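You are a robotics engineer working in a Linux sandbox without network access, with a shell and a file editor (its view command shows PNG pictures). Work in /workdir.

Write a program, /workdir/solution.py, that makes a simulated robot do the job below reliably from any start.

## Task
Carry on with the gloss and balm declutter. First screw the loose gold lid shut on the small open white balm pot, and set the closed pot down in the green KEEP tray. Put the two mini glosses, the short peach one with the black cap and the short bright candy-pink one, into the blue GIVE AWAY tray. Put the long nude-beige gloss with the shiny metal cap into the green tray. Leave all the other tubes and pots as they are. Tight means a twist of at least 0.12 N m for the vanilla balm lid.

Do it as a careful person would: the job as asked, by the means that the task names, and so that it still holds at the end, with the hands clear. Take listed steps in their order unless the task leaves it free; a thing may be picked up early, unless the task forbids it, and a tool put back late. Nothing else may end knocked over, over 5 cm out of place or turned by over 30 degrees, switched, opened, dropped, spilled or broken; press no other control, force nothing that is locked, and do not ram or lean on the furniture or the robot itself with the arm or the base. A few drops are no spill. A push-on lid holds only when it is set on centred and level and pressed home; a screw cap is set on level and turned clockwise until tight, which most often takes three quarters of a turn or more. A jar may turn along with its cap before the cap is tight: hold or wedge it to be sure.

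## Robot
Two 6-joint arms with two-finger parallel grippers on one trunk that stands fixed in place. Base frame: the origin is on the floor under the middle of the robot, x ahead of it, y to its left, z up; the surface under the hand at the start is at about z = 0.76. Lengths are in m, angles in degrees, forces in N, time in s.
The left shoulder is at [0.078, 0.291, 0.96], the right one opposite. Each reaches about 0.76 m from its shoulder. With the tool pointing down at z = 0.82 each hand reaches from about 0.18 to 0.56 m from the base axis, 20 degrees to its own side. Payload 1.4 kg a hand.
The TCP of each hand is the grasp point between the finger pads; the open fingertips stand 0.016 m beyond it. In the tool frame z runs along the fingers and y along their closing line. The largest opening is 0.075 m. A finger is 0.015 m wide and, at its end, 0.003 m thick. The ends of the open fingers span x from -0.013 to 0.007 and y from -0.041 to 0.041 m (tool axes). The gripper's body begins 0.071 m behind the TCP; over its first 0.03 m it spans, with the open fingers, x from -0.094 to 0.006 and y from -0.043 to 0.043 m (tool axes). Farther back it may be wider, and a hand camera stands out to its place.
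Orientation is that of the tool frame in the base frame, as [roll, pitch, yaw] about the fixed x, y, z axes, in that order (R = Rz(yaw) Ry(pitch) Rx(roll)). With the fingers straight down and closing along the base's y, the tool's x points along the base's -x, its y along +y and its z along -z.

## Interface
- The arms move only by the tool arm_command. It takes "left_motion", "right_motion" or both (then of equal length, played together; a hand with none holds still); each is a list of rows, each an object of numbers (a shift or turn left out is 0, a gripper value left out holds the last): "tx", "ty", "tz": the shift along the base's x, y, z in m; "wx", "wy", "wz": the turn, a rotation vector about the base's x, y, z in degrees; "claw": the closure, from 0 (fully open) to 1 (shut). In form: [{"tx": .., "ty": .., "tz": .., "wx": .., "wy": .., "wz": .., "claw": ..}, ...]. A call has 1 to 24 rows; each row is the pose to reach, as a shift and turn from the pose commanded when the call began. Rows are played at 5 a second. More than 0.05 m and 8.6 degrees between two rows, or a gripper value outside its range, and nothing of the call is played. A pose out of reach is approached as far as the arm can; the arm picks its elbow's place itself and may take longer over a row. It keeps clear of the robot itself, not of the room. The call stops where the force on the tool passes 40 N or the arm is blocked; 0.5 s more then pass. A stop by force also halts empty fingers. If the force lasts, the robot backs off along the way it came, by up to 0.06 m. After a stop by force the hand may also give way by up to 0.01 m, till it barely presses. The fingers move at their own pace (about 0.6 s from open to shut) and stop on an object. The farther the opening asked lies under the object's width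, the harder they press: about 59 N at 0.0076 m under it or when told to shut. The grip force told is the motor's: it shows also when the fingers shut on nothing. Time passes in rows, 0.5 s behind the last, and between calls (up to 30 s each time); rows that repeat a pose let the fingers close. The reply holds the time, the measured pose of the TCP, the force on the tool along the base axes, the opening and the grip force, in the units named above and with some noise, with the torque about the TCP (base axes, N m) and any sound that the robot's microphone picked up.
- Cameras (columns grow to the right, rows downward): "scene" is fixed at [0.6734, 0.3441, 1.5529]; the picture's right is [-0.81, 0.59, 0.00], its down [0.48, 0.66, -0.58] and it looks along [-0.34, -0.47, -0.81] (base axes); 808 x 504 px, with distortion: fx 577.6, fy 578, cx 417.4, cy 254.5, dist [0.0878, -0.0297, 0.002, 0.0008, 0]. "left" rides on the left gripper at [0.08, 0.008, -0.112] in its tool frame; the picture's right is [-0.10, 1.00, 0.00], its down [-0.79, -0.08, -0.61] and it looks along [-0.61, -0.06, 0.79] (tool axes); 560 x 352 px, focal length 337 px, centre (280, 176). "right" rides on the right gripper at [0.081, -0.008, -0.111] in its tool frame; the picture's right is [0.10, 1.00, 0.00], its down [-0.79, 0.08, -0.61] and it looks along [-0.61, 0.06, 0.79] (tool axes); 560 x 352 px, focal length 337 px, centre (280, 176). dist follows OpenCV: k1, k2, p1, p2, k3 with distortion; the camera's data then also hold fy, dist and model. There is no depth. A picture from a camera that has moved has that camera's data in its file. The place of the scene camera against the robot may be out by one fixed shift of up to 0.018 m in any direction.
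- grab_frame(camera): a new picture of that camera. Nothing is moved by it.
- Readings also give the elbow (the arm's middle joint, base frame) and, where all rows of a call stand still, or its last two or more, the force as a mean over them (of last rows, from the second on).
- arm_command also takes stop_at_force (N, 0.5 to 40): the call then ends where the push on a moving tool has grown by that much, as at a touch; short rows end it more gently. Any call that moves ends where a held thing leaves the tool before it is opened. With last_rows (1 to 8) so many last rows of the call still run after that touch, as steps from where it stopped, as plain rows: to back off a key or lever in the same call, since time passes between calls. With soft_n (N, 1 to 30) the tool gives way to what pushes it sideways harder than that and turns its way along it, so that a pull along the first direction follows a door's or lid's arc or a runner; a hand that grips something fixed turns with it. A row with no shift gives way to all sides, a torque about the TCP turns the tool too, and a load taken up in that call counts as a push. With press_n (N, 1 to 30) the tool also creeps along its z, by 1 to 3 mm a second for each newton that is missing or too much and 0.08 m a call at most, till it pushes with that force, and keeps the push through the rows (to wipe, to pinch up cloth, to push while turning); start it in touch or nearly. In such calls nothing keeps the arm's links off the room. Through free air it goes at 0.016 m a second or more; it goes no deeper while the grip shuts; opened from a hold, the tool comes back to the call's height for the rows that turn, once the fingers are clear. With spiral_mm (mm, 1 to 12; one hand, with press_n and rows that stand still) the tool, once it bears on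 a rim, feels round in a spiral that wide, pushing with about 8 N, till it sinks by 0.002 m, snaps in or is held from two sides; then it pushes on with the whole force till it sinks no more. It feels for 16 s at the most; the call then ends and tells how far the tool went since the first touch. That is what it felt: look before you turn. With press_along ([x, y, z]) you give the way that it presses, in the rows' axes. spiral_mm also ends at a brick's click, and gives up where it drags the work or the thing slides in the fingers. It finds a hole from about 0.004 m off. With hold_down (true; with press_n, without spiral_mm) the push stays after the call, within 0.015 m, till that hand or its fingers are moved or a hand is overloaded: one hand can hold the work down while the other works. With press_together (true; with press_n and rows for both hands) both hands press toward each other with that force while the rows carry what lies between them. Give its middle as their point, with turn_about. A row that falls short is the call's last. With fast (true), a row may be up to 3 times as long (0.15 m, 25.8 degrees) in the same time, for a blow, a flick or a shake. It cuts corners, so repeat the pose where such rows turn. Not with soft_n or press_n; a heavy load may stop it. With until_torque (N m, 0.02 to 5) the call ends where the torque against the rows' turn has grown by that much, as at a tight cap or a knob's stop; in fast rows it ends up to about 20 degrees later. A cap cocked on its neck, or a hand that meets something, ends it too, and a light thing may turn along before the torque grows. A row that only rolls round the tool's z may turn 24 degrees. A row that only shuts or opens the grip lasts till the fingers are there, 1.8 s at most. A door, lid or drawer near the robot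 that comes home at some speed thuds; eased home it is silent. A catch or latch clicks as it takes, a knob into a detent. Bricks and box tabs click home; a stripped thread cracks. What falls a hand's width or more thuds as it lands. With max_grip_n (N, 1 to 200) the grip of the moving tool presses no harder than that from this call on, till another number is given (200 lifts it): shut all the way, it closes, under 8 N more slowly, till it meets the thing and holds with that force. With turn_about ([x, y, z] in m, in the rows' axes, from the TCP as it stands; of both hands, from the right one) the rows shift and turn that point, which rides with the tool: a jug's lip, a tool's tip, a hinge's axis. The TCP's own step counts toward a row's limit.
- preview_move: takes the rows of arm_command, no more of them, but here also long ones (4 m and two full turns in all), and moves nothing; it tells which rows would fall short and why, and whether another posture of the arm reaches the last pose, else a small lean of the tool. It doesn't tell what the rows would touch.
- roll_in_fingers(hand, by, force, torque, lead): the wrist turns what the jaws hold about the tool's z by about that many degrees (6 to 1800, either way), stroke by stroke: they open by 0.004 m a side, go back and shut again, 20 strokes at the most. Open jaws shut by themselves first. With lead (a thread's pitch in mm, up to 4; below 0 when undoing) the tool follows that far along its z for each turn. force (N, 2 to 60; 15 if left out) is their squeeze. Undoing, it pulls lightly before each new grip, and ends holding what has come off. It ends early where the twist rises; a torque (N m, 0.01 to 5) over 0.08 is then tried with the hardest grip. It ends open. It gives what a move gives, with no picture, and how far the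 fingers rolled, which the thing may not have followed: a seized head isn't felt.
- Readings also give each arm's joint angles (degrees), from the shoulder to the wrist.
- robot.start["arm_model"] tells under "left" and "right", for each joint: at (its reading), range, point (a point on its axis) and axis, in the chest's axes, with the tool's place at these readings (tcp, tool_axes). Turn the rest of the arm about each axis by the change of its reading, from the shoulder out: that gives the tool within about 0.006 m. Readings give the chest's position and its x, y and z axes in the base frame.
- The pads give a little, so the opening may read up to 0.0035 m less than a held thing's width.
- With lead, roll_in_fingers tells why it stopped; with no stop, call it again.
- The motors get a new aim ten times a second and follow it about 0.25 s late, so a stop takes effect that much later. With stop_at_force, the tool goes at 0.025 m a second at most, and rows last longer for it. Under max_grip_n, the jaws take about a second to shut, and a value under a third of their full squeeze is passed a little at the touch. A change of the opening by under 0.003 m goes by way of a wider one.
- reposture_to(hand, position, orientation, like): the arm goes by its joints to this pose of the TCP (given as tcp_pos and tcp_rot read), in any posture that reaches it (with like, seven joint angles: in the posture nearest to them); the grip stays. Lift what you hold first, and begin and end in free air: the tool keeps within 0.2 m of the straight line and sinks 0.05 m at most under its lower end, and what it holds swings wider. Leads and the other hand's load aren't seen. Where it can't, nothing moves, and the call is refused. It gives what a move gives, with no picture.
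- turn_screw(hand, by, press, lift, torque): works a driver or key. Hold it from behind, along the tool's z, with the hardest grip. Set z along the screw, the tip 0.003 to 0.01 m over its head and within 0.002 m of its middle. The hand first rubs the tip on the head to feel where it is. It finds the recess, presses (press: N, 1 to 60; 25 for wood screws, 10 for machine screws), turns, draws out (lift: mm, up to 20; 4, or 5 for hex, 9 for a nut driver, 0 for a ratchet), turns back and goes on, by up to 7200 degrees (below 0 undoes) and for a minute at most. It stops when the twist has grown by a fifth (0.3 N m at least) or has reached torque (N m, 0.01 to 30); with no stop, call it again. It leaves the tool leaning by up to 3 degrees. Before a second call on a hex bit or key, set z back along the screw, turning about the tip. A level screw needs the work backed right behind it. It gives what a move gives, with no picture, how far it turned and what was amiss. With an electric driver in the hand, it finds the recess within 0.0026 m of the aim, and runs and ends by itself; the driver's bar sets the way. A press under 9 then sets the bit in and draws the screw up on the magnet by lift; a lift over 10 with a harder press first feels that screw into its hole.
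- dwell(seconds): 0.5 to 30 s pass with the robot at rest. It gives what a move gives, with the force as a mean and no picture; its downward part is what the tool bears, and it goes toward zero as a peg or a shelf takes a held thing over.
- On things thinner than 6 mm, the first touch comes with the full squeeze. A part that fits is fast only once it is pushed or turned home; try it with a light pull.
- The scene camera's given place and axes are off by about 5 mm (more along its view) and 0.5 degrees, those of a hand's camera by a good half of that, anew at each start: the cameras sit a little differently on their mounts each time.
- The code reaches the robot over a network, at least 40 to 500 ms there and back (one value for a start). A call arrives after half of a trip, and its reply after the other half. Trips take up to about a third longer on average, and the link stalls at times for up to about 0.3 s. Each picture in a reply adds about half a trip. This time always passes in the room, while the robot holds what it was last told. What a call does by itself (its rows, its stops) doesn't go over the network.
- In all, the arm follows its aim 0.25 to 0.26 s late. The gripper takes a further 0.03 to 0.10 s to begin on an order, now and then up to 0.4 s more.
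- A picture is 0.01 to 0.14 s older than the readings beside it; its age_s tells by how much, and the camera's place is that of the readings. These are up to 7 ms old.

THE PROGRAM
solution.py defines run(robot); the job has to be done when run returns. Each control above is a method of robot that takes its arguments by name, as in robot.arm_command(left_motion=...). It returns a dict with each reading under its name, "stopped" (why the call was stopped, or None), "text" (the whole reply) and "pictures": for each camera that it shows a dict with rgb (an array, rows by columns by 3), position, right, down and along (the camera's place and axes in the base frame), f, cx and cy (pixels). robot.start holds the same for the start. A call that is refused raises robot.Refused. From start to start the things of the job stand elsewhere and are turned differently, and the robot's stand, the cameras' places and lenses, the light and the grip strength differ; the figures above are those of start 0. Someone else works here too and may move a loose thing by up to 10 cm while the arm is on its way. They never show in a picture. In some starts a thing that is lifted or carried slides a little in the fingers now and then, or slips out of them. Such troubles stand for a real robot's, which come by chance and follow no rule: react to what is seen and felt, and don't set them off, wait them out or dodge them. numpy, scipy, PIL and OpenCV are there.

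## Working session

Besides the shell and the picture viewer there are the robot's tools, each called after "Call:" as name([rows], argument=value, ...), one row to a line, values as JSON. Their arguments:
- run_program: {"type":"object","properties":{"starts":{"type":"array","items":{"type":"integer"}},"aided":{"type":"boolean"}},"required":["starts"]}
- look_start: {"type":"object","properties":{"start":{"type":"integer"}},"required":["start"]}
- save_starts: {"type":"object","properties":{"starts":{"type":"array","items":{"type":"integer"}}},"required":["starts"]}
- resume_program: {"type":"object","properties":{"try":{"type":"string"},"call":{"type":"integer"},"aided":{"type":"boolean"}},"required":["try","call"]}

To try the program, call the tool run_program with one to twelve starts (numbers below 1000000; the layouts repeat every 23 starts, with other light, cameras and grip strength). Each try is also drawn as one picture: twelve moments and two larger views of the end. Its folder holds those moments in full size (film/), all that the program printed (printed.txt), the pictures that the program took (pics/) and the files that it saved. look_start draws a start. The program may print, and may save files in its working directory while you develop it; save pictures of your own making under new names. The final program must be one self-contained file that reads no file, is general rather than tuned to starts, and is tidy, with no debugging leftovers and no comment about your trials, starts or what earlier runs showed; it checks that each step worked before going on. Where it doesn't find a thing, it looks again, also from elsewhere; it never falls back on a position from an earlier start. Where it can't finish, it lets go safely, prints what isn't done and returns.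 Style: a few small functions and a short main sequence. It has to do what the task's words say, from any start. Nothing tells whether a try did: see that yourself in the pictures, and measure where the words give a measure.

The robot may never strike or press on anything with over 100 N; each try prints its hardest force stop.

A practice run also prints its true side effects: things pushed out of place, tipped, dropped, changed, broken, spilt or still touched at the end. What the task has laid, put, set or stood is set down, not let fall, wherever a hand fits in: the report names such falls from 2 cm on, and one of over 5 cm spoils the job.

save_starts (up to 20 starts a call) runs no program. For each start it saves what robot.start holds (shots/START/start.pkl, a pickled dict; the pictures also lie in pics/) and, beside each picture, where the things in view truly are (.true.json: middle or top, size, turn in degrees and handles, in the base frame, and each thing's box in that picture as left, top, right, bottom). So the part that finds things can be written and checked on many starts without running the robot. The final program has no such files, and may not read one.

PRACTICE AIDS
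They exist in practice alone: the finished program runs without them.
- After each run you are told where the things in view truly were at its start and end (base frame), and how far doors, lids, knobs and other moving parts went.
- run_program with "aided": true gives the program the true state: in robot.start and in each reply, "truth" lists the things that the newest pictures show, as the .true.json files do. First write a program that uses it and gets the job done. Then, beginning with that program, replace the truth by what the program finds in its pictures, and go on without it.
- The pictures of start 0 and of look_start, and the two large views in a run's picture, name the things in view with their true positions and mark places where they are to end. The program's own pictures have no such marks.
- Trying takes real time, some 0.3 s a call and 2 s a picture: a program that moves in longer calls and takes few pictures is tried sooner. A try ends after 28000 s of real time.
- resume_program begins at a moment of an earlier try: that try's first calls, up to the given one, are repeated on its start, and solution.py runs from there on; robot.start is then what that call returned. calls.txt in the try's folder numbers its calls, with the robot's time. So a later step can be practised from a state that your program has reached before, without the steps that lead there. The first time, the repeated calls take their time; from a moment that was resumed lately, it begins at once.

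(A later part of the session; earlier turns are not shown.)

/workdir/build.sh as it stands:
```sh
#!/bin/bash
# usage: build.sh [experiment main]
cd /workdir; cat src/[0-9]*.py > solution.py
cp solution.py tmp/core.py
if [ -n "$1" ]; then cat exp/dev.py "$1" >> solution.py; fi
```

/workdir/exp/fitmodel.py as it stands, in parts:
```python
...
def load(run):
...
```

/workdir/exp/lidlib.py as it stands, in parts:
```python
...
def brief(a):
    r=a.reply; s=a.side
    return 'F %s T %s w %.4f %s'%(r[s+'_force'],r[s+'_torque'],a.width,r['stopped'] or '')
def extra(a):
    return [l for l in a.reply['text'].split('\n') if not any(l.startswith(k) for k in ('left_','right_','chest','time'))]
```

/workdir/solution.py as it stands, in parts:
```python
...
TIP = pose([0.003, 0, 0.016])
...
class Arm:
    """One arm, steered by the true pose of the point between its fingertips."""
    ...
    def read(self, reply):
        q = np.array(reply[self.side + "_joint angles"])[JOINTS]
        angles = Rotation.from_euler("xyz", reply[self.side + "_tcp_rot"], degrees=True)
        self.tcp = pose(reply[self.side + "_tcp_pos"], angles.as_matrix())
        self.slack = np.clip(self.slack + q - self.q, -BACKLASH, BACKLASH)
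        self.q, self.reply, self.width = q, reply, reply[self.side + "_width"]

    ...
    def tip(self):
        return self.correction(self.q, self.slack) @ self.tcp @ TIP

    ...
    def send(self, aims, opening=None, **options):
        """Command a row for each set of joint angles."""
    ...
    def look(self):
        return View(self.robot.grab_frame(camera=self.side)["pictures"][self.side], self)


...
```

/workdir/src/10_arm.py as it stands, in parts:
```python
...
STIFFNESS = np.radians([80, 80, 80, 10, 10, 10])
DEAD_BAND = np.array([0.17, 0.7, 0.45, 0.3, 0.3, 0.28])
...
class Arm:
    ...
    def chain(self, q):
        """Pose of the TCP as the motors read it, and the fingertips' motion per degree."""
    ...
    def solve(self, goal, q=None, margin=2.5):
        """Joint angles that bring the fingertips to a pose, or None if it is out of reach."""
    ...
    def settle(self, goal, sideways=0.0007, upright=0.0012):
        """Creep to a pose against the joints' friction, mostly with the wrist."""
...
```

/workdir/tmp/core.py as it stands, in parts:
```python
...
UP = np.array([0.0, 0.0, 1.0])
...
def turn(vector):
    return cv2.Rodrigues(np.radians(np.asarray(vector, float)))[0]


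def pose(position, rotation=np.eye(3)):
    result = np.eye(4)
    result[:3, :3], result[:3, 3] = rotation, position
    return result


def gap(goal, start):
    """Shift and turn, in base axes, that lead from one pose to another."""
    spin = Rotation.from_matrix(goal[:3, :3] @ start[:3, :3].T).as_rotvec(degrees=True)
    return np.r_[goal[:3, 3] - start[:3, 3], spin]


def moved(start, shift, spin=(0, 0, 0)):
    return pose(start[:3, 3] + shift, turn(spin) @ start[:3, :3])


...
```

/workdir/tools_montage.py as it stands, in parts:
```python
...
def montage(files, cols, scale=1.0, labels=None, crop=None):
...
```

```bash
cd /workdir; cat src/20_view.py src/30_calib.py src/40_things.py; cat exp/dev.py; cat exp/lidlib.py; cat tmp/e.py | tail -80
```

```text
# ---------------------------------------------------------------- pictures

class View:
    """A picture without distortion, and the camera's true place."""

    def __init__(self, picture, arm=None):
        self.lens = np.array([[picture["f"], 0, picture["cx"] - 0.5],
                              [0, picture.get("fy", picture["f"]), picture["cy"] - 0.5], [0, 0, 1]])
        self.rgb = picture["rgb"].astype(np.float32)
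        if picture.get("dist") is not None:
            self.rgb = cv2.undistort(self.rgb, self.lens, np.array(picture["dist"], float))
        axes = Rotation.from_matrix(np.transpose([picture["right"], picture["down"], picture["along"]]))
        self.given, self.arm = pose(picture["position"], axes.as_matrix()), arm
        if arm:
            self.q, self.slack, self.tcp, self.width = arm.q, arm.slack, arm.tcp, arm.width
        self.update()

    def update(self):
        """Place the camera by the arm's present calibration."""
        self.camera = self.given
        if self.arm:
            correction = self.arm.correction(self.q, self.slack)
            self.camera = correction @ self.given @ pose(self.arm.error[15:18], turn(self.arm.error[18:]))
            self.tool = correction @ self.tcp
        self.matrix = self.lens @ np.linalg.inv(self.camera)[:3]

    def project(self, points):
        return transform(self.matrix, points)

    def plane(self, z):
        """Homography from x and y at a height to pixels."""
        return np.c_[self.matrix[:, :2], self.matrix[:, 2] * z + self.matrix[:, 3]]

    def ground(self, pixels, z=TABLE):
        return transform(np.linalg.inv(self.plane(z)), pixels)

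    def wood(self):
        logs = np.log(cv2.GaussianBlur(self.rgb, (0, 0), 1.0) + 4)
        tones = np.dstack([logs[..., 0] - logs[..., 1], logs[..., 1] - logs[..., 2], logs.mean(2)])
        usual = np.median(tones[(tones[..., 0] > 0.3) & (tones[..., 2] < 4.9)], axis=0)
        return (np.abs(tones - usual) < [0.27, 0.22, 0.55]).all(2)


# ---------------------------------------------------------------- calibration

MAP = np.array([[0.001, 0, 0.15], [0, 0.001, -0.55], [0, 0, 1]])
MAP_SIZE = (700, 1100)
JITTER = np.array([0.0004, 0.0004, 0.0002, 0.04, 0.04, 0.07])
FINGER_ENDS = np.array([[0.006, -0.039, 0.016], [0.006, 0.039, 0.016]])
# Ahead, sideways, height of the fingertips, yaw from the arm's own bearing, lean.
SURVEY = [(0.31, 0.24, 0.19, 0, 0), (0.38, 0.08, 0.16, 15, 0), (0.44, 0.26, 0.13, -45, 8),
          (0.52, 0.20, 0.13, 0, 20), (0.58, 0.12, 0.07, -10, 33), (0.52, 0.04, 0.07, 35, 22),
          (0.47, 0.10, 0.08, 80, 3), (0.50, 0.14, 0.06, 10, 12), (0.47, 0.05, 0.07, -50, 10)]


def grain_map(view):
    """The wood grain as seen from straight above, and where it is seen."""
    def flat(image):
        return cv2.warpPerspective(image, warp, MAP_SIZE, flags=cv2.INTER_LINEAR | cv2.WARP_INVERSE_MAP)

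    def mean(radius):
        return cv2.GaussianBlur(grey * seen, (0, 0), radius) / (cv2.GaussianBlur(seen, (0, 0), radius) + 1e-6)

    warp = view.plane(TABLE) @ MAP
    grey = flat(cv2.GaussianBlur(np.log(view.rgb.sum(2) + 10), (0, 0), 0.7))
    cells = np.moveaxis(np.indices(MAP_SIZE[::-1])[::-1], 0, 2)
    near = np.linalg.norm(transform(MAP, cells) - view.camera[:2, 3], axis=2) < 1.5 * (view.camera[2, 3] - TABLE)
    near &= cells @ warp[2, :2] + warp[2, 2] > 0
    seen = np.float32(near & (flat(cv2.erode(np.float32(view.wood()), np.ones((7, 7)))) > 0.99))
    return np.clip((mean(0.9) - mean(4)) * seen, -0.05, 0.05), seen, warp


def match_grain(first, second, half, reach):
    """Rows of a pixel in each of two pictures that show one spot, and a 2 x 2 weight."""
    edge, matches = half + reach, []
    shared = cv2.blur(first[1], (2 * half,) * 2) * cv2.blur(second[1], (2 * half,) * 2)
    for y, x in np.argwhere(shared[edge:-edge:half, edge:-edge:half] > 0.55) * half + edge:
        scores = cv2.matchTemplate(second[0][y - edge:y + edge + 1, x - edge:x + edge + 1],
                                   first[0][y - half:y + half + 1, x - half:x + half + 1], cv2.TM_CCORR_NORMED)
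        _, best, _, (i, j) = cv2.minMaxLoc(scores)
        if best < 0.5 or not (0 < i < 2 * reach and 0 < j < 2 * reach):
            continue
        peak = scores[j - 1:j + 2, i - 1:i + 2].astype(float)
        skew = (peak[0, 2] + peak[2, 0] - peak[0, 0] - peak[2, 2]) / 4
        curve = np.array([[2 * best - peak[1, 0] - peak[1, 2], skew], [skew, 2 * best - peak[0, 1] - peak[2, 1]]])
        if np.linalg.eigvalsh(curve)[0] > 0.003:
            fine = np.linalg.solve(curve, [peak[1, 2] - peak[1, 0], peak[2, 1] - peak[0, 1]]) / 2
            matches.append(np.r_[transform(first[2], np.array([x, y])),
                                 transform(second[2], fine + [x + i - reach, y + j - reach]),
                                 np.linalg.cholesky(curve / (1.05 - best)).T.ravel()])
    return np.reshape(matches, (-1, 8))


def finger_pixels(views):
    """Where the ends of the open fingers stand out against the wood."""
    redness, ends = np.array([view.rgb[..., 0] - view.rgb[..., 1] for view in views]), []
    woods = np.array([view.wood() for view in views])
    for x, y in np.int32(views[0].project(transform(views[0].tool, FINGER_ENDS))):
        clearest = np.argsort(-woods[:, y - 32:y + 25, x - 30:x + 30].sum((1, 2)))[:5]
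        window = np.median(redness[clearest, y - 32:y + 40, x - 45:x + 45], axis=0)
        finger, wood = np.percentile(window, [3, 65])
        cover = np.clip(2 * (wood - window) / (wood - finger) - 0.5, 0, 1)
        _, labels, stats, _ = cv2.connectedComponentsWithStats(np.uint8(cover > 0.7))
        cover *= cv2.dilate(np.uint8(labels == 1 + stats[1:, cv2.CC_STAT_AREA].argmax()), np.ones((5, 5)))
        top = np.interp(3.0, np.maximum.accumulate(cover.sum(1)), np.arange(len(cover)))
        rows = np.exp(-0.5 * (np.arange(len(cover)) - top - 2) ** 2) @ cover
        ends.append([x - 45 + rows @ np.arange(len(rows)) / rows.sum(), y - 32 + top])
    return np.array(ends)


def calibrate(arm, views):
    """Fit the arm's errors so that all pictures agree on the grain and on the fingers."""
    def misfit(scaled):
        error, jitters = np.split(scaled, [len(ERROR_SPREAD)])
        if not np.array_equal(arm.error, error * ERROR_SPREAD):
            arm.error = error * ERROR_SPREAD
            for view in views:
                view.update()
        cameras = np.array([moved(view.camera, jitter[:3], jitter[3:])
                            for view, jitter in zip(views, jitters.reshape(-1, 6) * JITTER)])[owners]
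        directions = np.einsum("nkij,nkj->nki", cameras[..., :3, :3], rays)
        spots = cameras[..., :2, 3] + directions[..., :2] * (TABLE - cameras[..., 2:3, 3]) / directions[..., 2:]
        grain = np.einsum("nij,nj->ni", weights, spots[:, 0] - spots[:, 1]).ravel() * 1000 / tolerance
        fingers = np.mean([view.project(transform(view.tool, FINGER_ENDS)) for view in views], axis=0) - ends
        return np.r_[np.sign(grain) * np.sqrt(np.log1p(grain ** 2)), fingers.ravel() / 0.3, scaled]

    ends, scaled = finger_pixels(views), np.zeros(len(ERROR_SPREAD) + 6 * len(views))
    for half, reach, tolerance in [(26, 20, 2.0), (20, 8, 0.5), (14, 3, 0.2)]:
        maps = [grain_map(view) for view in views]
        found = {pair: match_grain(maps[pair[0]], maps[pair[1]], half, reach)
                 for pair in combinations(range(len(views)), 2)}
        owners = np.repeat(list(found), [len(rows) for rows in found.values()], axis=0)
        matches = np.vstack(list(found.values()))
        rays = np.dstack([matches[:, :4].reshape(-1, 2, 2), np.ones((len(matches), 2))]) @ np.linalg.inv(views[0].lens).T
        weights = matches[:, 4:].reshape(-1, 2, 2)
        scaled = least_squares(misfit, scaled, ftol=1e-3, max_nfev=15, x_scale=30.0).x
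        misfit(scaled)


def survey(arm):
    """Look over the table from many sides, and calibrate the arm by these pictures."""
    views = []
    for x, y, z, yaw, lean in SURVEY:
        place = np.array([x, arm.sign * y, TABLE + z])
        arm.travel(hand(place, arm.bearing(place) + arm.sign * yaw, lean), opening=OPENING)
        views.append(arm.look())
    calibrate(arm, views)
    return views


# ---------------------------------------------------------------- finding things

RING = np.array([along(angle) for angle in range(0, 360, 10)])


def disc(radius, *heights):
    return np.vstack([RING * radius + UP * height for height in heights])


def covered(sums, pixels):
    """Sum of a score over the convex hull of some pixels, from its sums along the rows."""
    start = cv2.convexHull(np.float32(pixels))[:, 0].astype(float)
    edge = np.roll(start, 1, axis=0) - start
    top, height = start[:, 1].min(), np.ptp(start[:, 1])
    rows = top + height * (np.arange(48) + 0.5) / 48
    share = (rows[:, None] - start[:, 1]) / (edge[:, 1] + 1e-9)
    columns = np.where((share >= 0) & (share <= 1), start[:, 0] + share * edge[:, 0], np.nan)
    left, right = (map_coordinates(sums, [rows, side(columns, axis=1) - 0.5], order=1, mode="nearest")
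                   for side in (np.nanmin, np.nanmax))
    return (right - left).mean() * height


import pickle, time
np.set_printoptions(precision=2, suppress=True, linewidth=200)
class Logged:
    def __init__(s, robot):
        s.r=robot; s.start=robot.start; s.Refused=robot.Refused; s.log=[('start',{},robot.start)]; s.truth={}
        s.keep(robot.start)
    def keep(s,rep):
        for x in rep.get('truth',[]):
            if 'centre' in x: s.truth[x['name']]=x
    def __getattr__(s,name):
        def f(**kw):
            rep=getattr(s.r,name)(**kw); s.log.append((name,kw,rep)); s.keep(rep); return rep
        return f
    def mark(s,tag,**kw): s.log.append(('mark:'+tag,kw,{}))
    def save(s): pickle.dump(s.log,open('log.pkl','wb'))
def logged(main):
    def run(robot):
        r=Logged(robot)
        try: main(r)
        finally: r.save()
    return run
MM=np.array([1000,1000,1000,1,1,1])
def notwood(v):
    w=np.median(v.rgb[v.wood()],axis=0); n=v.rgb/w
    s=np.clip((n[...,1]-0.55*n[...,0]-0.85)/0.35,-1,1)
    return s
def fit_round(v,shape,guess,z=TABLE):
    sums=np.cumsum(notwood(v),axis=1)
    f=lambda x:-covered(sums,v.project(shape+np.r_[x/1000,z]))
    g=np.array(guess[:2])*1000
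    x=min((g+[i,j] for i in range(-20,21,5) for j in range(-20,21,5)),key=f)
    r=minimize(f,x,method='Nelder-Mead',options=dict(initial_simplex=x+[[0,0],[3,0],[0,3]],xatol=0.03,fatol=0.05))
    return np.r_[r.x/1000,z]
LID=disc(0.0195,0,0.009); POT=np.vstack([disc(0.019,0,0.009),disc(0.0175,0.017)])
def lean_for(a,places,spin=0):
    for lean in range(10,41,2):
        if all(a.solve(hand(p+UP*h,a.bearing(p)+y,lean),margin=6) is not None for p in places for h in (0,0.04) for y in (-spin,0,spin)): return lean
def look_round(a,shape,p,yaw,lean):
    for back,h in [(0.0,0.04),(0.0,0.035)]:
        a.move(hand(p+UP*h+along(yaw)*back,yaw,lean)); v=a.look(); p=fit_round(v,shape,p); print('fit',p*1000)
    return p
def brief(a):
    r=a.reply; s=a.side
    return 'F %s T %s w %.4f %s'%(r[s+'_force'],r[s+'_torque'],a.width,r['stopped'] or '')
def extra(a):
    return [l for l in a.reply['text'].split('\n') if not any(l.startswith(k) for k in ('left_','right_','chest','time'))]
def notwood(v):
    w=np.median(v.rgb[v.wood()],axis=0); n=v.rgb/w
    s=np.clip((n[...,1]-0.55*n[...,0]-0.85)/0.35,-1,1)
    return s
def fit_round(v,shape,guess,z=TABLE):
    sums=np.cumsum(notwood(v),axis=1)
    f=lambda x:-covered(sums,v.project(shape+np.r_[x/1000,z]))
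    g=np.array(guess[:2])*1000
    x=min((g+[i,j] for i in range(-20,21,5) for j in range(-20,21,5)),key=f)
    r=minimize(f,x,method='Nelder-Mead',options=dict(initial_simplex=x+[[0,0],[3,0],[0,3]],xatol=0.03,fatol=0.05))
    return np.r_[r.x/1000,z]
LID=disc(0.0195,0,0.009); POT=np.vstack([disc(0.019,0,0.009),disc(0.0175,0.017)])
def lean_for(a,places,spin=0):
    for lean in range(10,41,2):
        if all(a.solve(hand(p+UP*h,a.bearing(p)+y,lean),margin=6) is not None for p in places for h in (0,0.04) for y in (-spin,0,spin)): return lean
def look_round(a,shape,p,yaw,lean):
    for back,h in [(0.0,0.04),(0.0,0.035)]:
        a.move(hand(p+UP*h+along(yaw)*back,yaw,lean)); v=a.look(); p=fit_round(v,shape,p); print('fit',p*1000)
    return p
def brief(a):
    r=a.reply; s=a.side
    return 'F %s T %s w %.4f %s'%(r[s+'_force'],r[s+'_torque'],a.width,r['stopped'] or '')
def extra(a):
    return [l for l in a.reply['text'].split('\n') if not any(l.startswith(k) for k in ('left_','right_','chest','time'))]
@logged
def run(robot):
    arms={s:Arm(robot,s) for s in ['left','right']}
    T=robot.truth
    lid=np.array(T['vanilla balm lid']['centre']); pot=np.array(T['vanilla balm pot']['centre']); lid[2]=pot[2]=TABLE
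    for a in arms.values(): a.park()
    a=arms['right']; survey(a); robot.mark('calib',side='right',error=a.error)
    lean=lean_for(a,[lid,pot],30); print('lean',lean)
    pot=look_round(a,POT,pot,a.bearing(pot),lean)
    yaw=a.bearing(lid); lid=look_round(a,LID,lid,yaw,lean)
    g=hand(lid+UP*(0.0025+0.003*np.sin(np.radians(lean))),yaw,lean)
    a.move(moved(g,UP*0.012),step=0.006,opening=0.055); a.settle(moved(g,UP*0.012),0.001,0.002); a.move(g,step=0.003); a.settle(g); print('at',gap(a.tip(),g)*MM); a.look()
    a.grip(0); v=a.look(); print(brief(a))
    p=fit_round(v,LID,lid); held=np.linalg.inv(a.tip())@pose(p); print('lid moved',(p-lid)*1000,'held',held[:3,3]*1000)
    a.move(moved(a.tip(),UP*0.035),step=0.006); a.look(); print(brief(a),T['vanilla balm lid'])
    spin=a.bearing(pot)+30-yaw
    at=lambda h,s: pose(pot+UP*h,turn(UP*s))@np.linalg.inv(held)
    a.move(at(0.035,spin)); a.look(); a.move(at(0.021,spin),step=0.004); a.settle(at(0.0205,spin),0.0005); a.look()
    print('hover',gap(a.tip(),at(0.0205,spin))*MM,T['vanilla balm lid'],T['vanilla balm pot'])
    for h in [0.016,0.012,0.008]:
        a.move(at(h,spin),step=0.002); print(h,((a.tip()@held)[:3,3]-pot)*1000,brief(a),extra(a))
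    a.look(); print(T['vanilla balm lid'],T['vanilla balm pot'])
    pickle.dump((a.error,a.aim,held,pot,spin),open('state.pkl','wb'))
    print(len(robot.log))
```

View /workdir/start0/pics/000_scene.png

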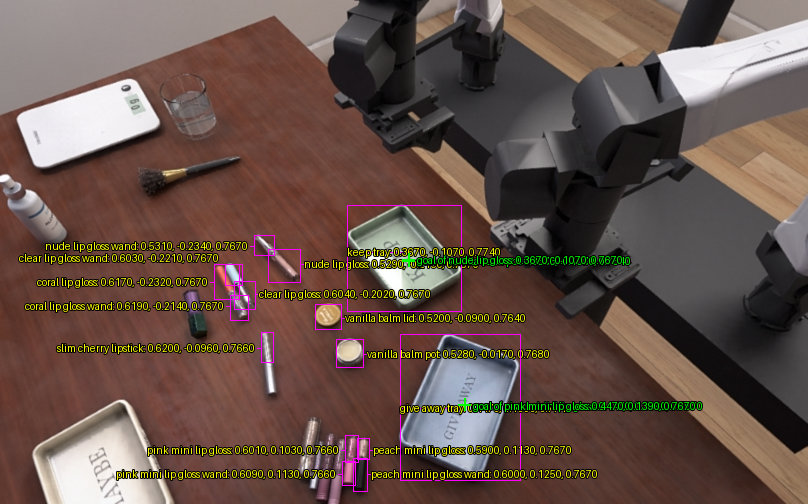

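```bash
cd /workdir; ls runs/009_start3 runs/009_start3/pics; tail -30 runs/009_start3/printed.txt; tail -20 runs/009_start3/calls.txt; cat tools_montage.py; cat shots/3/pics/*scene*.true.json | head -c 3000
```

```text
runs/009_start3:
calls.txt
film
film.png
log.pkl
pics
printed.txt
solution.py
state.pkl

runs/009_start3/pics:
000_left.json
000_left.png
000_right.json
000_right.png
000_scene.json
000_scene.png
005_right.json
005_right.png
008_right.json
008_right.png
010_right.json
010_right.png
013_right.json
013_right.png
015_right.json
015_right.png
018_right.json
018_right.png
020_right.json
020_right.png
023_right.json
023_right.png
025_right.json
025_right.png
029_right.json
029_right.png
031_right.json
031_right.png
034_right.json
034_right.png
036_right.json
036_right.png
051_right.json
051_right.png
053_right.json
053_right.png
056_right.json
056_right.png
058_right.json
058_right.png
063_right.json
063_right.png
068_right.json
068_right.png
lean 10
fit [450.73 -29.33 760.  ]
fit [451.46 -29.1  760.  ]
fit [512.95 -87.48 760.  ]
fit [512.92 -86.93 760.  ]
at [ 0.38  0.56 -0.16 -0.03  0.1  -0.16]
F [0.2, 0.2, 0.1] T [-0.02, 0.0, 0.02] w 0.0372 
lid moved [2.1  0.93 0.  ] held [ 1.52 -0.15  5.2 ]
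F [4.3, 2.4, -0.3] T [-0.01, -0.02, 0.07] w 0.0372  {'name': 'vanilla balm lid', 'centre': [0.52, -0.09, 0.798], 'size': [0.039, 0.039, 0.009], 'yaw': -90.0, 'tilt': 0, 'foot_top_z': [0.793, 0.802]}
hover [ 0.    0.4  -0.42  0.06 -0.26  0.28] {'name': 'vanilla balm lid', 'centre': [0.459, -0.032, 0.786], 'size': [0.039, 0.039, 0.009], 'yaw': -50.0, 'tilt': 0, 'foot_top_z': [0.781, 0.79]} {'name': 'vanilla balm pot', 'centre': [0.459, -0.032, 0.768], 'size': [0.038, 0.038, 0.017], 'yaw': 163.0, 'tilt': 0, 'foot_top_z': [0.76, 0.777]}
0.016 [ 2.75  2.33 18.5 ] F [-2.3, -2.0, 1.2] T [0.01, 0.0, 0.01] w 0.0372  ["right joints allow a turn about the tool's z of: [150.0, -90.0]"]
0.012 [ 1.28  1.75 15.22] F [5.1, 3.1, 4.1] T [-0.06, 0.13, 0.05] w 0.0372  ["right joints allow a turn about the tool's z of: [150.0, -90.0]"]
0.008 [ 1.61  0.93 14.72] F [3.9, 2.6, 4.8] T [-0.06, 0.19, 0.01] w 0.0372  ["right joints allow a turn about the tool's z of: [150.0, -90.0]"]
{'name': 'vanilla balm lid', 'centre': [0.461, -0.031, 0.781], 'size': [0.039, 0.039, 0.009], 'yaw': -50.0, 'tilt': 1, 'foot_top_z': [0.777, 0.786]} {'name': 'vanilla balm pot', 'centre': [0.459, -0.032, 0.768], 'size': [0.038, 0.038, 0.017], 'yaw': 163.0, 'tilt': 1, 'foot_top_z': [0.76, 0.777]}
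55
34 70.0 s arm_command
35 71.7 s arm_command
36 73.5 s arm_command
37 75.3 s arm_command
38 77.0 s arm_command
39 77.4 s grab_frame
40 79.8 s arm_command
41 80.2 s grab_frame
42 82.9 s arm_command
43 83.3 s grab_frame
44 86.5 s arm_command
45 86.9 s grab_frame
46 89.3 s arm_command
47 91.0 s arm_command
48 92.8 s arm_command
49 93.2 s grab_frame
50 95.6 s arm_command
51 97.8 s arm_command
52 100.0 s arm_command
53 100.5 s grab_frame
import sys, cv2, numpy as np
def montage(files, cols, scale=1.0, labels=None, crop=None):
    ims=[]
    for i,f in enumerate(files):
        im=cv2.imread(f) if isinstance(f,str) else f
        if crop: im=im[crop[1]:crop[3],crop[0]:crop[2]]
        im=cv2.resize(im,None,fx=scale,fy=scale,interpolation=cv2.INTER_CUBIC if scale>1 else cv2.INTER_AREA)
        if labels: cv2.putText(im,str(labels[i]),(5,18),0,0.6,(0,255,255),2)
        ims.append(im)
    h=max(i.shape[0] for i in ims); w=max(i.shape[1] for i in ims)
    rows=(len(ims)+cols-1)//cols
    out=np.zeros((rows*h,cols*w,3),np.uint8)
    for i,im in enumerate(ims):
        r,c=divmod(i,cols); out[r*h:r*h+im.shape[0],c*w:c*w+im.shape[1]]=im
    return out
{"time_s": 0.0, "things": [{"name": "vanilla balm pot", "centre": [0.459, -0.032, 0.768], "size": [0.038, 0.038, 0.017], "yaw": 163.0, "tilt": 0, "foot_top_z": [0.76, 0.777], "box": [356, 317, 379, 340]}, {"name": "keep tray", "top": [0.277, -0.16, 0.764], "size": [0.156, 0.1], "yaw": -73.0}, {"name": "peach mini lip gloss", "centre": [0.59, 0.113, 0.767], "size": [0.014, 0.014, 0.034], "yaw": -39.0, "tilt": 90, "foot_top_z": [0.76, 0.774], "box": [350, 435, 361, 454]}, {"name": "give away tray", "centre": [0.341, 0.133, 0.774], "size": [0.17, 0.115, 0.028], "yaw": -39.0, "tilt": 0, "foot_top_z": [0.76, 0.788], "box": [433, 316, 547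, 391]}, {"name": "pink mini lip gloss", "centre": [0.601, 0.103, 0.766], "size": [0.013, 0.013, 0.041], "yaw": -39.0, "tilt": 90, "foot_top_z": [0.76, 0.773], "box": [339, 433, 350, 458]}, {"name": "nude lip gloss", "centre": [0.529, -0.215, 0.767], "size": [0.014, 0.014, 0.078], "yaw": -174.0, "tilt": 90, "foot_top_z": [0.76, 0.774], "box": [260, 270, 291, 298]}, {"name": "keep tray", "centre": [0.277, -0.16, 0.774], "size": [0.17, 0.115, 0.028], "yaw": -73.0, "tilt": 0, "foot_top_z": [0.76, 0.788], "box": [351, 190, 454, 269]}, {"name": "vanilla balm lid", "centre": [0.52, -0.09, 0.764], "size": [0.039, 0.039, 0.009], "yaw": -90.0, "tilt": 0, "foot_top_z": [0.76, 0.769], "box": [306, 316, 330, 339]}, {"name": "nude lip gloss wand", "centre": [0.531, -0.234, 0.767], "size": [0.013, 0.013, 0.103], "yaw": -174.0, "tilt": 90, "foot_top_z": [0.76, 0.773], "box": [247, 258, 266, 275]}, {"name": "clear lip gloss", "centre": [0.604, -0.202, 0.767], "size": [0.014, 0.014, 0.056], "yaw": 176.0, "tilt": 90, "foot_top_z": [0.76, 0.774], "box": [231, 301, 251, 325]}, {"name": "clear lip gloss wand", "centre": [0.603, -0.221, 0.767], "size": [0.014, 0.014, 0.081], "yaw": 176.0, "tilt": 90, "foot_top_z": [0.76, 0.774], "box": [221, 285, 238, 305]}, {"name": "slim cherry lipstick", "centre": [0.62, -0.096, 0.766], "size": [0.012, 0.012, 0.047], "yaw": -22.0, "tilt": 90, "foot_top_z": [0.76, 0.773], "box": [257, 345, 269, 373]}, {"name": "coral lip gloss wand", "centre": [0.619, -0.214, 0.767], "size": [0.013, 0.013, 0.103], "yaw": -4.0, "tilt": 90, "foot_top_z": [0.76, 0.773], "box": [227, 313, 246, 336]}, {"name": "coral lip gloss", "centre": [0.617, -0.232, 0.767], "size": [0.014, 0.014, 0.079], "yaw": -4.0, "tilt": 90, "foot_top_z": [0.76, 0.774], "box": [211, 285, 235, 317]}, {"name":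 "slim cherry lipstick cap", "centre": [0.638, -0.051, 0.766], "size": [0.012, 0.012, 0.048], "yaw": -22.0, "tilt": 90, "foot_top_z": [0.76, 0.773], "box": [261, 371, 274, 403]}, {"name": "peach mini lip gloss wand", "centre": [0.6, 0.125, 0.767], "size": [0.014, 0.014, 0.057], "yaw": -39.0, "tilt": 90, "foot_top_z": [0.76, 0.774], "box": [348, 453, 360, 484]}]}
```

```bash
cd /workdir; cat > exp/mkstate.py <<'EOF'
import pickle,sys,numpy as np
st=pickle.load(open(sys.argv[1],'rb'))
print('from numpy import array\nSTATE=',repr([np.asarray(x).tolist() for x in st]))
EOF
python3 exp/mkstate.py runs/009_start3/state.pkl > tmp/state.py
cat > tmp/m.py <<'EOF'
def show(robot,a,tag,held,pot):
    a.look(); T=robot.truth; l=T['vanilla balm lid']; p=T['vanilla balm pot']
    print(tag,'read',((a.tip()@held)[:3,3]-pot)*1000,'| lid',l['centre'],l['yaw'],l['tilt'],l['foot_top_z'],'pot',p['centre'],p['yaw'],p['tilt'])
@logged
def run(robot):
    print([k for k in robot.start])
    error,aim,held,pot,spin=[np.array(x) for x in STATE]
    robot.start.setdefault('arm_model',None)
    a=Arm(robot,'right'); a.error=error; a.aim=aim
    show(robot,a,'0',held,pot)
    a.send([a.aim]*4,press_n=5,spiral_mm=4,press_along=[0,0,-1]); print(brief(a),extra(a),a.aim-a.q)
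    show(robot,a,'1',held,pot)
    a.send([a.aim]*3); print(brief(a),extra(a),a.aim-a.q)
    a.send([a.aim]*4,press_n=20,press_along=[0,0,-1]); print(brief(a),extra(a),a.aim-a.q)
    show(robot,a,'2',held,pot)
    a.send([a.aim]*3); print(brief(a),extra(a),a.aim-a.q)
    off=((a.tip()@held)[:3,3]-a.tcp[:3,3]).tolist()
    for k in range(2):
        r=robot.arm_command(right_motion=[{'wz':-5.0*i} for i in range(1,9)],press_n=20,press_along=[0,0,-1],turn_about=((a.tip()@held)[:3,3]-(a.tip()@np.linalg.inv(TIP))[:3,3]).tolist(),until_torque=0.2); a.read(r); print(brief(a),extra(a))
        show(robot,a,'3',held,pot)
EOF
cat tmp/state.py exp/lidlib.py tmp/m.py > tmp/e.py; ./build.sh tmp/e.py; python3 -c "import ast;ast.parse(open('solution.py').read())"
```

```text
(no output)
```

Call:
resume_program(try="009_start3", call=53, aided=true)

```text
start 3: the program ran to its end; ended at 130 s after 11 calls; force stops 0; side effects: balm vanilla/cap is still touched; picture: runs/010_start3/film.png
truly, at the start (base frame, m): vanilla balm pot middle [0.459, -0.032, 0.768], turned 163.0 degrees; keep tray top [0.277, -0.16, 0.764], turned -73.0 degrees; peach mini lip gloss middle [0.59, 0.113, 0.767], turned -39.0 degrees; give away tray middle [0.341, 0.133, 0.774], turned -39.0 degrees; pink mini lip gloss middle [0.601, 0.103, 0.766], turned -39.0 degrees; nude lip gloss middle [0.529, -0.215, 0.767], turned -174.0 degrees; keep tray middle [0.277, -0.16, 0.774], turned -73.0 degrees; vanilla balm lid middle [0.52, -0.09, 0.764], turned -90.0 degrees; nude lip gloss wand middle [0.531, -0.234, 0.767], turned -174.0 degrees; clear lip gloss middle [0.604, -0.202, 0.767], turned 176.0 degrees; clear lip gloss wand middle [0.603, -0.221, 0.767], turned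 176.0 degrees; slim cherry lipstick middle [0.62, -0.096, 0.766], turned -22.0 degrees; coral lip gloss wand middle [0.619, -0.214, 0.767], turned -4.0 degrees; coral lip gloss middle [0.617, -0.232, 0.767], turned -4.0 degrees; slim cherry lipstick cap middle [0.638, -0.051, 0.766], turned -22.0 degrees; peach mini lip gloss wand middle [0.6, 0.125, 0.767], turned -39.0 degrees
truly, at the end (base frame, m): vanilla balm pot middle [0.469, -0.021, 0.768], turned 105.0 degrees; keep tray top [0.277, -0.16, 0.764], turned -73.0 degrees; peach mini lip gloss middle [0.59, 0.113, 0.767], turned -39.0 degrees; give away tray middle [0.341, 0.133, 0.774], turned -39.0 degrees; pink mini lip gloss middle [0.601, 0.103, 0.766], turned -39.0 degrees; nude lip gloss middle [0.529, -0.215, 0.767], turned -174.0 degrees; keep tray middle [0.277, -0.16, 0.774], turned -73.0 degrees; vanilla balm lid middle [0.474, -0.024, 0.781], turned -129.0 degrees; slim cherry lipstick middle [0.62, -0.096, 0.766], turned -22.0 degrees; slim cherry lipstick cap middle [0.638, -0.051, 0.766], turned -22.0 degrees; pearl lip oil middle [0.636, 0.058, 0.769], turned -40.0 degrees; plum lip gloss middle [0.627, 0.089, 0.767], turned -40.0 degrees; dusty rose lip gloss middle [0.619, 0.103, 0.767], turned -40.0 degrees; slim lilac lip gloss middle [0.641, 0.086, 0.765], turned -41.0 degrees; pink mini lip gloss wand middle [0.609, 0.113, 0.766], turned -39.0 degrees; peach mini lip gloss wand middle [0.6, 0.125, 0.767], turned -39.0 degrees
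['stopped', 'text', 'time', 'left_tcp_pos', 'left_tcp_rot', 'left_force', 'left_torque', 'left_width', 'left_grip_force', 'left_joint angles', 'left_elbow', 'right_tcp_pos', 'right_tcp_rot', 'right_force', 'right_torque', 'right_width', 'right_grip_force', 'right_joint angles', 'right_elbow', 'chest position', 'chest axes', 'taken', 'truth', 'pictures', 'arm_model']
0 read [ 3.38 -0.04 13.37] | lid [0.461, -0.031, 0.782] -50.0 1 [0.777, 0.786] pot [0.459, -0.032, 0.768] 163.0 0
F [2.8, 2.9, 7.5] T [-0.09, 0.23, -0.1] w 0.0371  ["right joints allow a turn about the tool's z of: [150.0, -90.0]", 'the right tool went since the first touch: [-0.0002, 0.0012, -0.0001]'] [-0.92  2.01  0.44  0.09 -0.65  0.13]
1 read [ 2.22  2.95 12.91] | lid [0.461, -0.03, 0.781] -49.0 2 [0.776, 0.787] pot [0.459, -0.032, 0.768] 163.0 1
F [0.5, 0.2, 7.7] T [-0.16, 0.21, -0.05] w 0.0371  ["right joints allow a turn about the tool's z of: [150.0, -90.0]"] [-0.82  2.01  0.44  0.09 -0.55  0.03]
F [-2.7, -2.7, 15.1] T [-0.17, 0.36, 0.06] w 0.0371  ["right joints allow a turn about the tool's z of: [150.0, -90.0]"] [-0.82  1.91  0.34  0.39 -0.65 -0.27]
2 read [ 2.71  3.1  11.53] | lid [0.462, -0.029, 0.781] -50.0 2 [0.776, 0.786] pot [0.459, -0.032, 0.768] 163.0 1
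F [-2.4, -2.0, 14.6] T [-0.17, 0.3, 0.05] w 0.0371  ["right joints allow a turn about the tool's z of: [150.0, -90.0]"] [-0.82  1.91  0.34  0.69 -0.55 -0.37]
F [-5.0, -4.6, 18.9] T [-0.02, 0.37, 0.16] w 0.0371  ["right joints allow a turn about the tool's z of: [110.0, -130.0]"]
3 read [5.34 5.93 9.79] | lid [0.466, -0.027, 0.781] -89.0 1 [0.776, 0.786] pot [0.461, -0.028, 0.768] 136.0 0
F [-5.1, -6.7, 20.4] T [-0.16, 0.38, 0.16] w 0.0371  ["right joints allow a turn about the tool's z of: [70.0, -170.0]"]
3 read [13.64  9.24  9.39] | lid [0.474, -0.024, 0.781] -129.0 3 [0.775, 0.786] pot [0.469, -0.021, 0.768] 105.0 1
```

```bash
cd /workdir; ls runs/010_start3/pics runs/010_start3/film; python3 -c "
from tools_montage import *
import glob
f=sorted(glob.glob('runs/010_start3/pics/*right.png'))
print(f)
cv2.imwrite('tmp/m.png',montage(f[-6:],3,1.5,crop=(130,30,450,260),labels=[x[-14:] for x in f[-6:]]))"
```

```text
runs/010_start3/film:
00_0s.png
01_13s.png
02_20s.png
03_34s.png
04_48s.png
05_59s.png
06_64s.png
07_74s.png
08_86s.png
09_98s.png
10_115s.png
11_130s.png

runs/010_start3/pics:
069_right.json
069_right.png
070_right.json
070_right.png
074_right.json
074_right.png
077_right.json
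077_right.png
081_right.json
081_right.png
083_right.json
083_right.png
['runs/010_start3/pics/069_right.png', 'runs/010_start3/pics/070_right.png', 'runs/010_start3/pics/074_right.png', 'runs/010_start3/pics/077_right.png', 'runs/010_start3/pics/081_right.png', 'runs/010_start3/pics/083_right.png']
```

View /workdir/tmp/m.png

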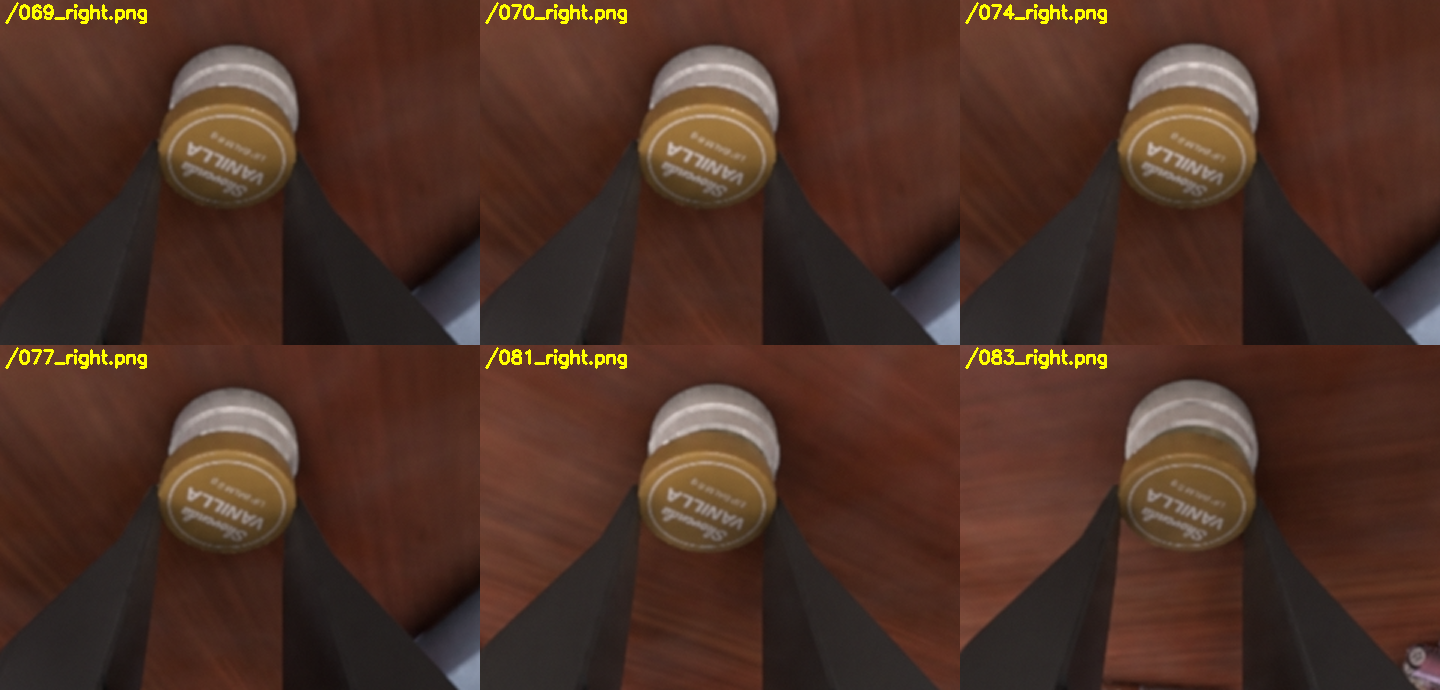

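```bash
cd /workdir; cat > exp/mkstate.py <<'EOF'
"""usage: mkstate.py run call side -> prints aim/slack of that arm after that many calls (plain calls only)"""
import pickle,sys,numpy as np
sys.path.insert(0,'tmp'); from core import *
log=pickle.load(open('runs/%s/log.pkl'%sys.argv[1],'rb')); n=int(sys.argv[2]); side=sys.argv[3]
class R: start=log[0][2]
a=Arm(R,side); cmd=a.chain(a.aim)[0]; k=0
for name,kw,rep in log[1:]:
    if name.startswith('mark'):
        continue
    k+=1
    if k>n: break
    if name=='arm_command' and side+'_motion' in kw:
        r=kw[side+'_motion'][-1]; cmd=moved(cmd,[r['tx'],r['ty'],r['tz']],[r['wx'],r['wy'],r['wz']]); a.read(rep)
        q=a.q
        for _ in range(10):
            t,J=a.chain(q); q=q+np.linalg.solve(J,gap(cmd@TIP,t@TIP))
        a.aim=q
print('AIM=',a.aim.tolist(),'\nSLACK=',a.slack.tolist())
EOF
python3 exp/mkstate.py 009_start3 49 right >> tmp/state.py; python3 exp/mkstate.py 009_start3 53 right; cat tmp/state.py | cut -c1-900
cat > tmp/m.py <<'EOF'
def show(robot,a,tag,held,pot):
    a.look(); T=robot.truth; l=T['vanilla balm lid']; p=T['vanilla balm pot']
    print(tag,'read',((a.tip()@held)[:3,3]-pot)*1000,'| lid',l['centre'],l['yaw'],l['tilt'],l['foot_top_z'],'pot',p['centre'],p['yaw'],p['tilt'],brief(a))
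@logged
def run(robot):
    error,aim,held,pot,spin=[np.array(x) for x in STATE]
    try: print(open('/workdir/build.sh').read()[:10])
    except Exception as e: print(e)
    a=Arm(robot,'right'); a.error=error; a.aim=np.array(AIM); a.slack=np.array(SLACK)
    at=lambda h,s: pose(pot+UP*h,turn(UP*s))@np.linalg.inv(held)
    for h in [0.019,0.0175,0.016,0.0145,0.013,0.011]:
        n=len(robot.log); a.settle(at(h,spin),0.0004,0.0008); show(robot,a,(h,len(robot.log)-n),held,pot)
        if a.reply['right_force'][2]>6: break
    pickle.dump((a.error,a.aim,held,pot,spin),open('state.pkl','wb'))
EOF
cat tmp/state.py exp/lidlib.py tmp/m.py > tmp/e.py; ./build.sh tmp/e.py
```

```text
AIM= [35.282045414056164, 57.007950502979824, 65.54354998149459, 48.589792681073824, 85.8537522190577, -28.865218939855914] 
SLACK= [-0.060000000000002274, 0.02, 0.02, -0.02, 0.08, -0.05]
from numpy import array
STATE= [[-0.0006223018750748321, -0.15907455738719226, 1.3341212598503076, 0.17252650557856272, -0.7781088839894891, 0.08194786894901973, -1.1616935176185516e-18, -1.4453351622853805, 0.06507480405382013, -4.380502693656941, -2.421560204193043, 1.1810461050091887e-06, 0.0033744008410961242, 0.02369690787478101, -0.6755445141920529, 0.00037949474430550614, 0.0007864132584948973, 0.0016238450909162089, -0.13722646396344565, 0.15193479712086214, 0.29464861446844604], [35.28204541405657, 57.00795050298016, 65.54354998149392, 48.589792681074485, 85.853752219059, -28.8652189398557], [[-0.8963438515116164, -0.4061803680576632, -0.1777222790250628, 0.0015176568682701008], [-0.4127874249207873, 0.9108273672822037, 0.00022099102936511554, -0.00014770442411993212], [0.16178455329414615, 0.07355960586021999, -0.9840806586358165, 0.005203852746967441], [0.0, 0.0, 0.0, 1.0]], [0.4514589323308319, -0.0
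AIM= [35.5672132020829, 53.97238328593077, 64.0770778920599, 50.681211217531406, 85.78456312639995, -29.00164492800041] 
SLACK= [0.03999999999999915, 0.02, -0.01999999999999602, 0.02, 0.08, -0.05]
```

Call:
resume_program(try="009_start3", call=49, aided=true)

```text
start 3: the program ran to its end; ended at 187 s after 59 calls; force stops 0; side effects: balm vanilla/cap is still touched; picture: runs/011_start3/film.png
truly, at the start (base frame, m): vanilla balm pot middle [0.459, -0.032, 0.768], turned 163.0 degrees; keep tray top [0.277, -0.16, 0.764], turned -73.0 degrees; peach mini lip gloss middle [0.59, 0.113, 0.767], turned -39.0 degrees; give away tray middle [0.341, 0.133, 0.774], turned -39.0 degrees; pink mini lip gloss middle [0.601, 0.103, 0.766], turned -39.0 degrees; nude lip gloss middle [0.529, -0.215, 0.767], turned -174.0 degrees; keep tray middle [0.277, -0.16, 0.774], turned -73.0 degrees; vanilla balm lid middle [0.52, -0.09, 0.764], turned -90.0 degrees; nude lip gloss wand middle [0.531, -0.234, 0.767], turned -174.0 degrees; clear lip gloss middle [0.604, -0.202, 0.767], turned 176.0 degrees; clear lip gloss wand middle [0.603, -0.221, 0.767], turned 176.0 degrees; slim cherry lipstick middle [0.62, -0.096, 0.766], turned -22.0 degrees; coral lip gloss wand middle [0.619, -0.214, 0.767], turned -4.0 degrees; coral lip gloss middle [0.617, -0.232, 0.767], turned -4.0 degrees; slim cherry lipstick cap middle [0.638, -0.051, 0.766], turned -22.0 degrees; peach mini lip gloss wand middle [0.6, 0.125, 0.767], turned -39.0 degrees
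truly, at the end (base frame, m): vanilla balm pot middle [0.459, -0.033, 0.768], turned 163.0 degrees; keep tray top [0.277, -0.16, 0.764], turned -73.0 degrees; peach mini lip gloss middle [0.59, 0.113, 0.767], turned -39.0 degrees; give away tray middle [0.341, 0.133, 0.774], turned -39.0 degrees; pink mini lip gloss middle [0.601, 0.103, 0.766], turned -39.0 degrees; nude lip gloss middle [0.529, -0.215, 0.767], turned -174.0 degrees; keep tray middle [0.277, -0.16, 0.774], turned -73.0 degrees; vanilla balm lid middle [0.459, -0.033, 0.778], turned -50.0 degrees; slim cherry lipstick middle [0.62, -0.096, 0.766], turned -22.0 degrees; slim cherry lipstick cap middle [0.638, -0.051, 0.766], turned -22.0 degrees; pearl lip oil middle [0.636, 0.058, 0.769], turned -40.0 degrees; plum lip gloss middle [0.627, 0.089, 0.767], turned -40.0 degrees; dusty rose lip gloss middle [0.619, 0.103, 0.767], turned -40.0 degrees; slim lilac lip gloss middle [0.641, 0.086, 0.765], turned -41.0 degrees; pink mini lip gloss wand middle [0.609, 0.113, 0.766], turned -39.0 degrees; clear lip gloss middle [0.604, -0.202, 0.767], turned 176.0 degrees
#!/bin/bas
(0.019, 6) read [-0.24  0.2  19.1 ] | lid [0.459, -0.033, 0.786] -50.0 1 [0.781, 0.79] pot [0.459, -0.032, 0.768] 163.0 0 F [-1.9, -0.3, -1.0] T [0.0, 0.02, 0.02] w 0.0371 
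(0.0175, 5) read [-0.23 -0.15 16.79] | lid [0.459, -0.033, 0.784] -50.0 0 [0.779, 0.788] pot [0.459, -0.032, 0.768] 163.0 0 F [-0.8, -0.1, 0.5] T [0.0, 0.0, -0.01] w 0.0371 
(0.016, 0) read [-0.23 -0.15 16.79] | lid [0.459, -0.033, 0.784] -50.0 0 [0.779, 0.788] pot [0.459, -0.032, 0.768] 163.0 0 F [-0.8, -0.1, 0.5] T [0.0, 0.0, -0.01] w 0.0371 
(0.0145, 14) read [ 1.58  1.17 15.25] | lid [0.461, -0.032, 0.782] -50.0 1 [0.778, 0.787] pot [0.459, -0.032, 0.768] 163.0 0 F [-1.5, -1.3, 1.4] T [-0.02, 0.0, -0.01] w 0.0371 
(0.013, 14) read [-1.69 -1.72 10.35] | lid [0.457, -0.034, 0.778] -50.0 1 [0.773, 0.783] pot [0.457, -0.034, 0.769] 163.0 0 F [0.2, -0.4, 1.8] T [-0.03, 0.0, 0.0] w 0.0371 
(0.011, 14) read [-0.41 -0.31 10.68] | lid [0.459, -0.033, 0.778] -50.0 0 [0.773, 0.782] pot [0.459, -0.033, 0.769] 163.0 0 F [1.6, 0.4, 0.8] T [-0.06, 0.01, 0.03] w 0.0371
```

```bash
cd /workdir; tail -3 runs/011_start3/calls.txt; cat >> exp/lidlib.py <<'EOF'
def show(robot,a,tag,held,pot):
    a.look(); T=robot.truth; l=T['vanilla balm lid']; p=T['vanilla balm pot']
    print(tag,'read',((a.tip()@held)[:3,3]-pot)*1000,'| lid',l['centre'],l['yaw'],l['tilt'],l['foot_top_z'],'pot',p['centre'],p['yaw'],p['tilt'],brief(a))
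EOF
cat > tmp/m.py <<'EOF'
def load(a,q,force):
    return a.chain(q)[1][:3].T@np.array(force)/np.radians(1)/STIFFNESS
@logged
def run(robot):
    error,aim,held,pot,spin=pickle.load(open('/workdir/runs/011_start3/state.pkl','rb'))
    a=Arm(robot,'right'); a.error=error; a.aim=aim
    at=lambda h,s: pose(pot+UP*h,turn(UP*s))@np.linalg.inv(held)
    def stroke(s0,s1,h,F):
        path=[a.q]
        for s in np.linspace(s0,s1,int(abs(s1-s0)/4)+2)[1:]: path.append(a.solve(at(h,s),path[-1]))
        aims=[q+np.clip((q-p)/0.1,-1,1)*DEAD_BAND+load(a,q,[0,0,-F]) for p,q in zip(path,path[1:])]
        a.send(aims)
    s=spin
    for k in range(4):
        stroke(s,s-25,0.0105,6); s-=25; show(robot,a,s,held,pot); print(extra(a))
EOF
cat exp/lidlib.py tmp/m.py > tmp/e.py; ./build.sh tmp/e.py
```

```text
106 184.4 s arm_command
107 186.2 s arm_command
108 186.7 s grab_frame
```

Call:
resume_program(try="011_start3", call=108, aided=true)

```text
start 3: the program ran to its end; ended at 197 s after 8 calls; force stops 0; side effects: balm vanilla/cap is still touched; picture: runs/012_start3/film.png
truly, at the start (base frame, m): vanilla balm pot middle [0.459, -0.032, 0.768], turned 163.0 degrees; keep tray top [0.277, -0.16, 0.764], turned -73.0 degrees; peach mini lip gloss middle [0.59, 0.113, 0.767], turned -39.0 degrees; give away tray middle [0.341, 0.133, 0.774], turned -39.0 degrees; pink mini lip gloss middle [0.601, 0.103, 0.766], turned -39.0 degrees; nude lip gloss middle [0.529, -0.215, 0.767], turned -174.0 degrees; keep tray middle [0.277, -0.16, 0.774], turned -73.0 degrees; vanilla balm lid middle [0.52, -0.09, 0.764], turned -90.0 degrees; nude lip gloss wand middle [0.531, -0.234, 0.767], turned -174.0 degrees; clear lip gloss middle [0.604, -0.202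, 0.767], turned 176.0 degrees; clear lip gloss wand middle [0.603, -0.221, 0.767], turned 176.0 degrees; slim cherry lipstick middle [0.62, -0.096, 0.766], turned -22.0 degrees; coral lip gloss wand middle [0.619, -0.214, 0.767], turned -4.0 degrees; coral lip gloss middle [0.617, -0.232, 0.767], turned -4.0 degrees; slim cherry lipstick cap middle [0.638, -0.051, 0.766], turned -22.0 degrees; peach mini lip gloss wand middle [0.6, 0.125, 0.767], turned -39.0 degrees
truly, at the end (base frame, m): vanilla balm pot middle [0.455, -0.028, 0.769], turned 127.0 degrees; keep tray top [0.277, -0.16, 0.764], turned -73.0 degrees; peach mini lip gloss middle [0.59, 0.113, 0.767], turned -39.0 degrees; give away tray middle [0.341, 0.133, 0.774], turned -39.0 degrees; pink mini lip gloss middle [0.601, 0.103, 0.766], turned -39.0 degrees; nude lip gloss middle [0.529, -0.215, 0.767], turned -174.0 degrees; keep tray middle [0.277, -0.16, 0.774], turned -73.0 degrees; vanilla balm lid middle [0.455, -0.028, 0.777], turned -150.0 degrees; slim cherry lipstick middle [0.62, -0.096, 0.766], turned -22.0 degrees; slim cherry lipstick cap middle [0.638, -0.051, 0.766], turned -22.0 degrees; pearl lip oil middle [0.636, 0.058, 0.769], turned -40.0 degrees; plum lip gloss middle [0.627, 0.089, 0.767], turned -40.0 degrees; dusty rose lip gloss middle [0.619, 0.103, 0.767], turned -40.0 degrees; slim lilac lip gloss middle [0.641, 0.086, 0.765], turned -41.0 degrees; pink mini lip gloss wand middle [0.609, 0.113, 0.766], turned -39.0 degrees; peach mini lip gloss wand middle [0.6, 0.125, 0.767], turned -39.0 degrees
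15.145319366849606 read [-4.76  1.44  9.59] | lid [0.454, -0.03, 0.778] -74.0 1 [0.773, 0.782] pot [0.454, -0.031, 0.769] 144.0 0 F [-5.2, -3.5, 4.9] T [0.01, 0.04, 0.06] w 0.0371 
["right joints allow a turn about the tool's z of: [120.0, -110.0]"]
-9.854680633150394 read [-3.6   0.82  9.22] | lid [0.455, -0.03, 0.777] -99.0 0 [0.773, 0.782] pot [0.455, -0.03, 0.768] 141.0 0 F [-1.9, -0.2, 5.2] T [0.08, -0.02, 0.05] w 0.0371 
["right joints allow a turn about the tool's z of: [100.0, -140.0]"]
-34.854680633150394 read [-2.74  0.56  9.33] | lid [0.455, -0.03, 0.777] -125.0 0 [0.773, 0.782] pot [0.455, -0.03, 0.768] 133.0 0 F [6.2, 3.8, 6.0] T [0.04, 0.1, 0.14] w 0.0371 
["right joints allow a turn about the tool's z of: [70.0, -170.0]"]
-59.854680633150394 read [-3.74  0.9   9.56] | lid [0.455, -0.028, 0.777] -150.0 1 [0.773, 0.782] pot [0.455, -0.028, 0.769] 127.0 1 F [0.2, 0.1, 5.1] T [0.06, -0.02, 0.07] w 0.0371 
["right joints allow a turn about the tool's z of: [40.0, -190.0]"]
```

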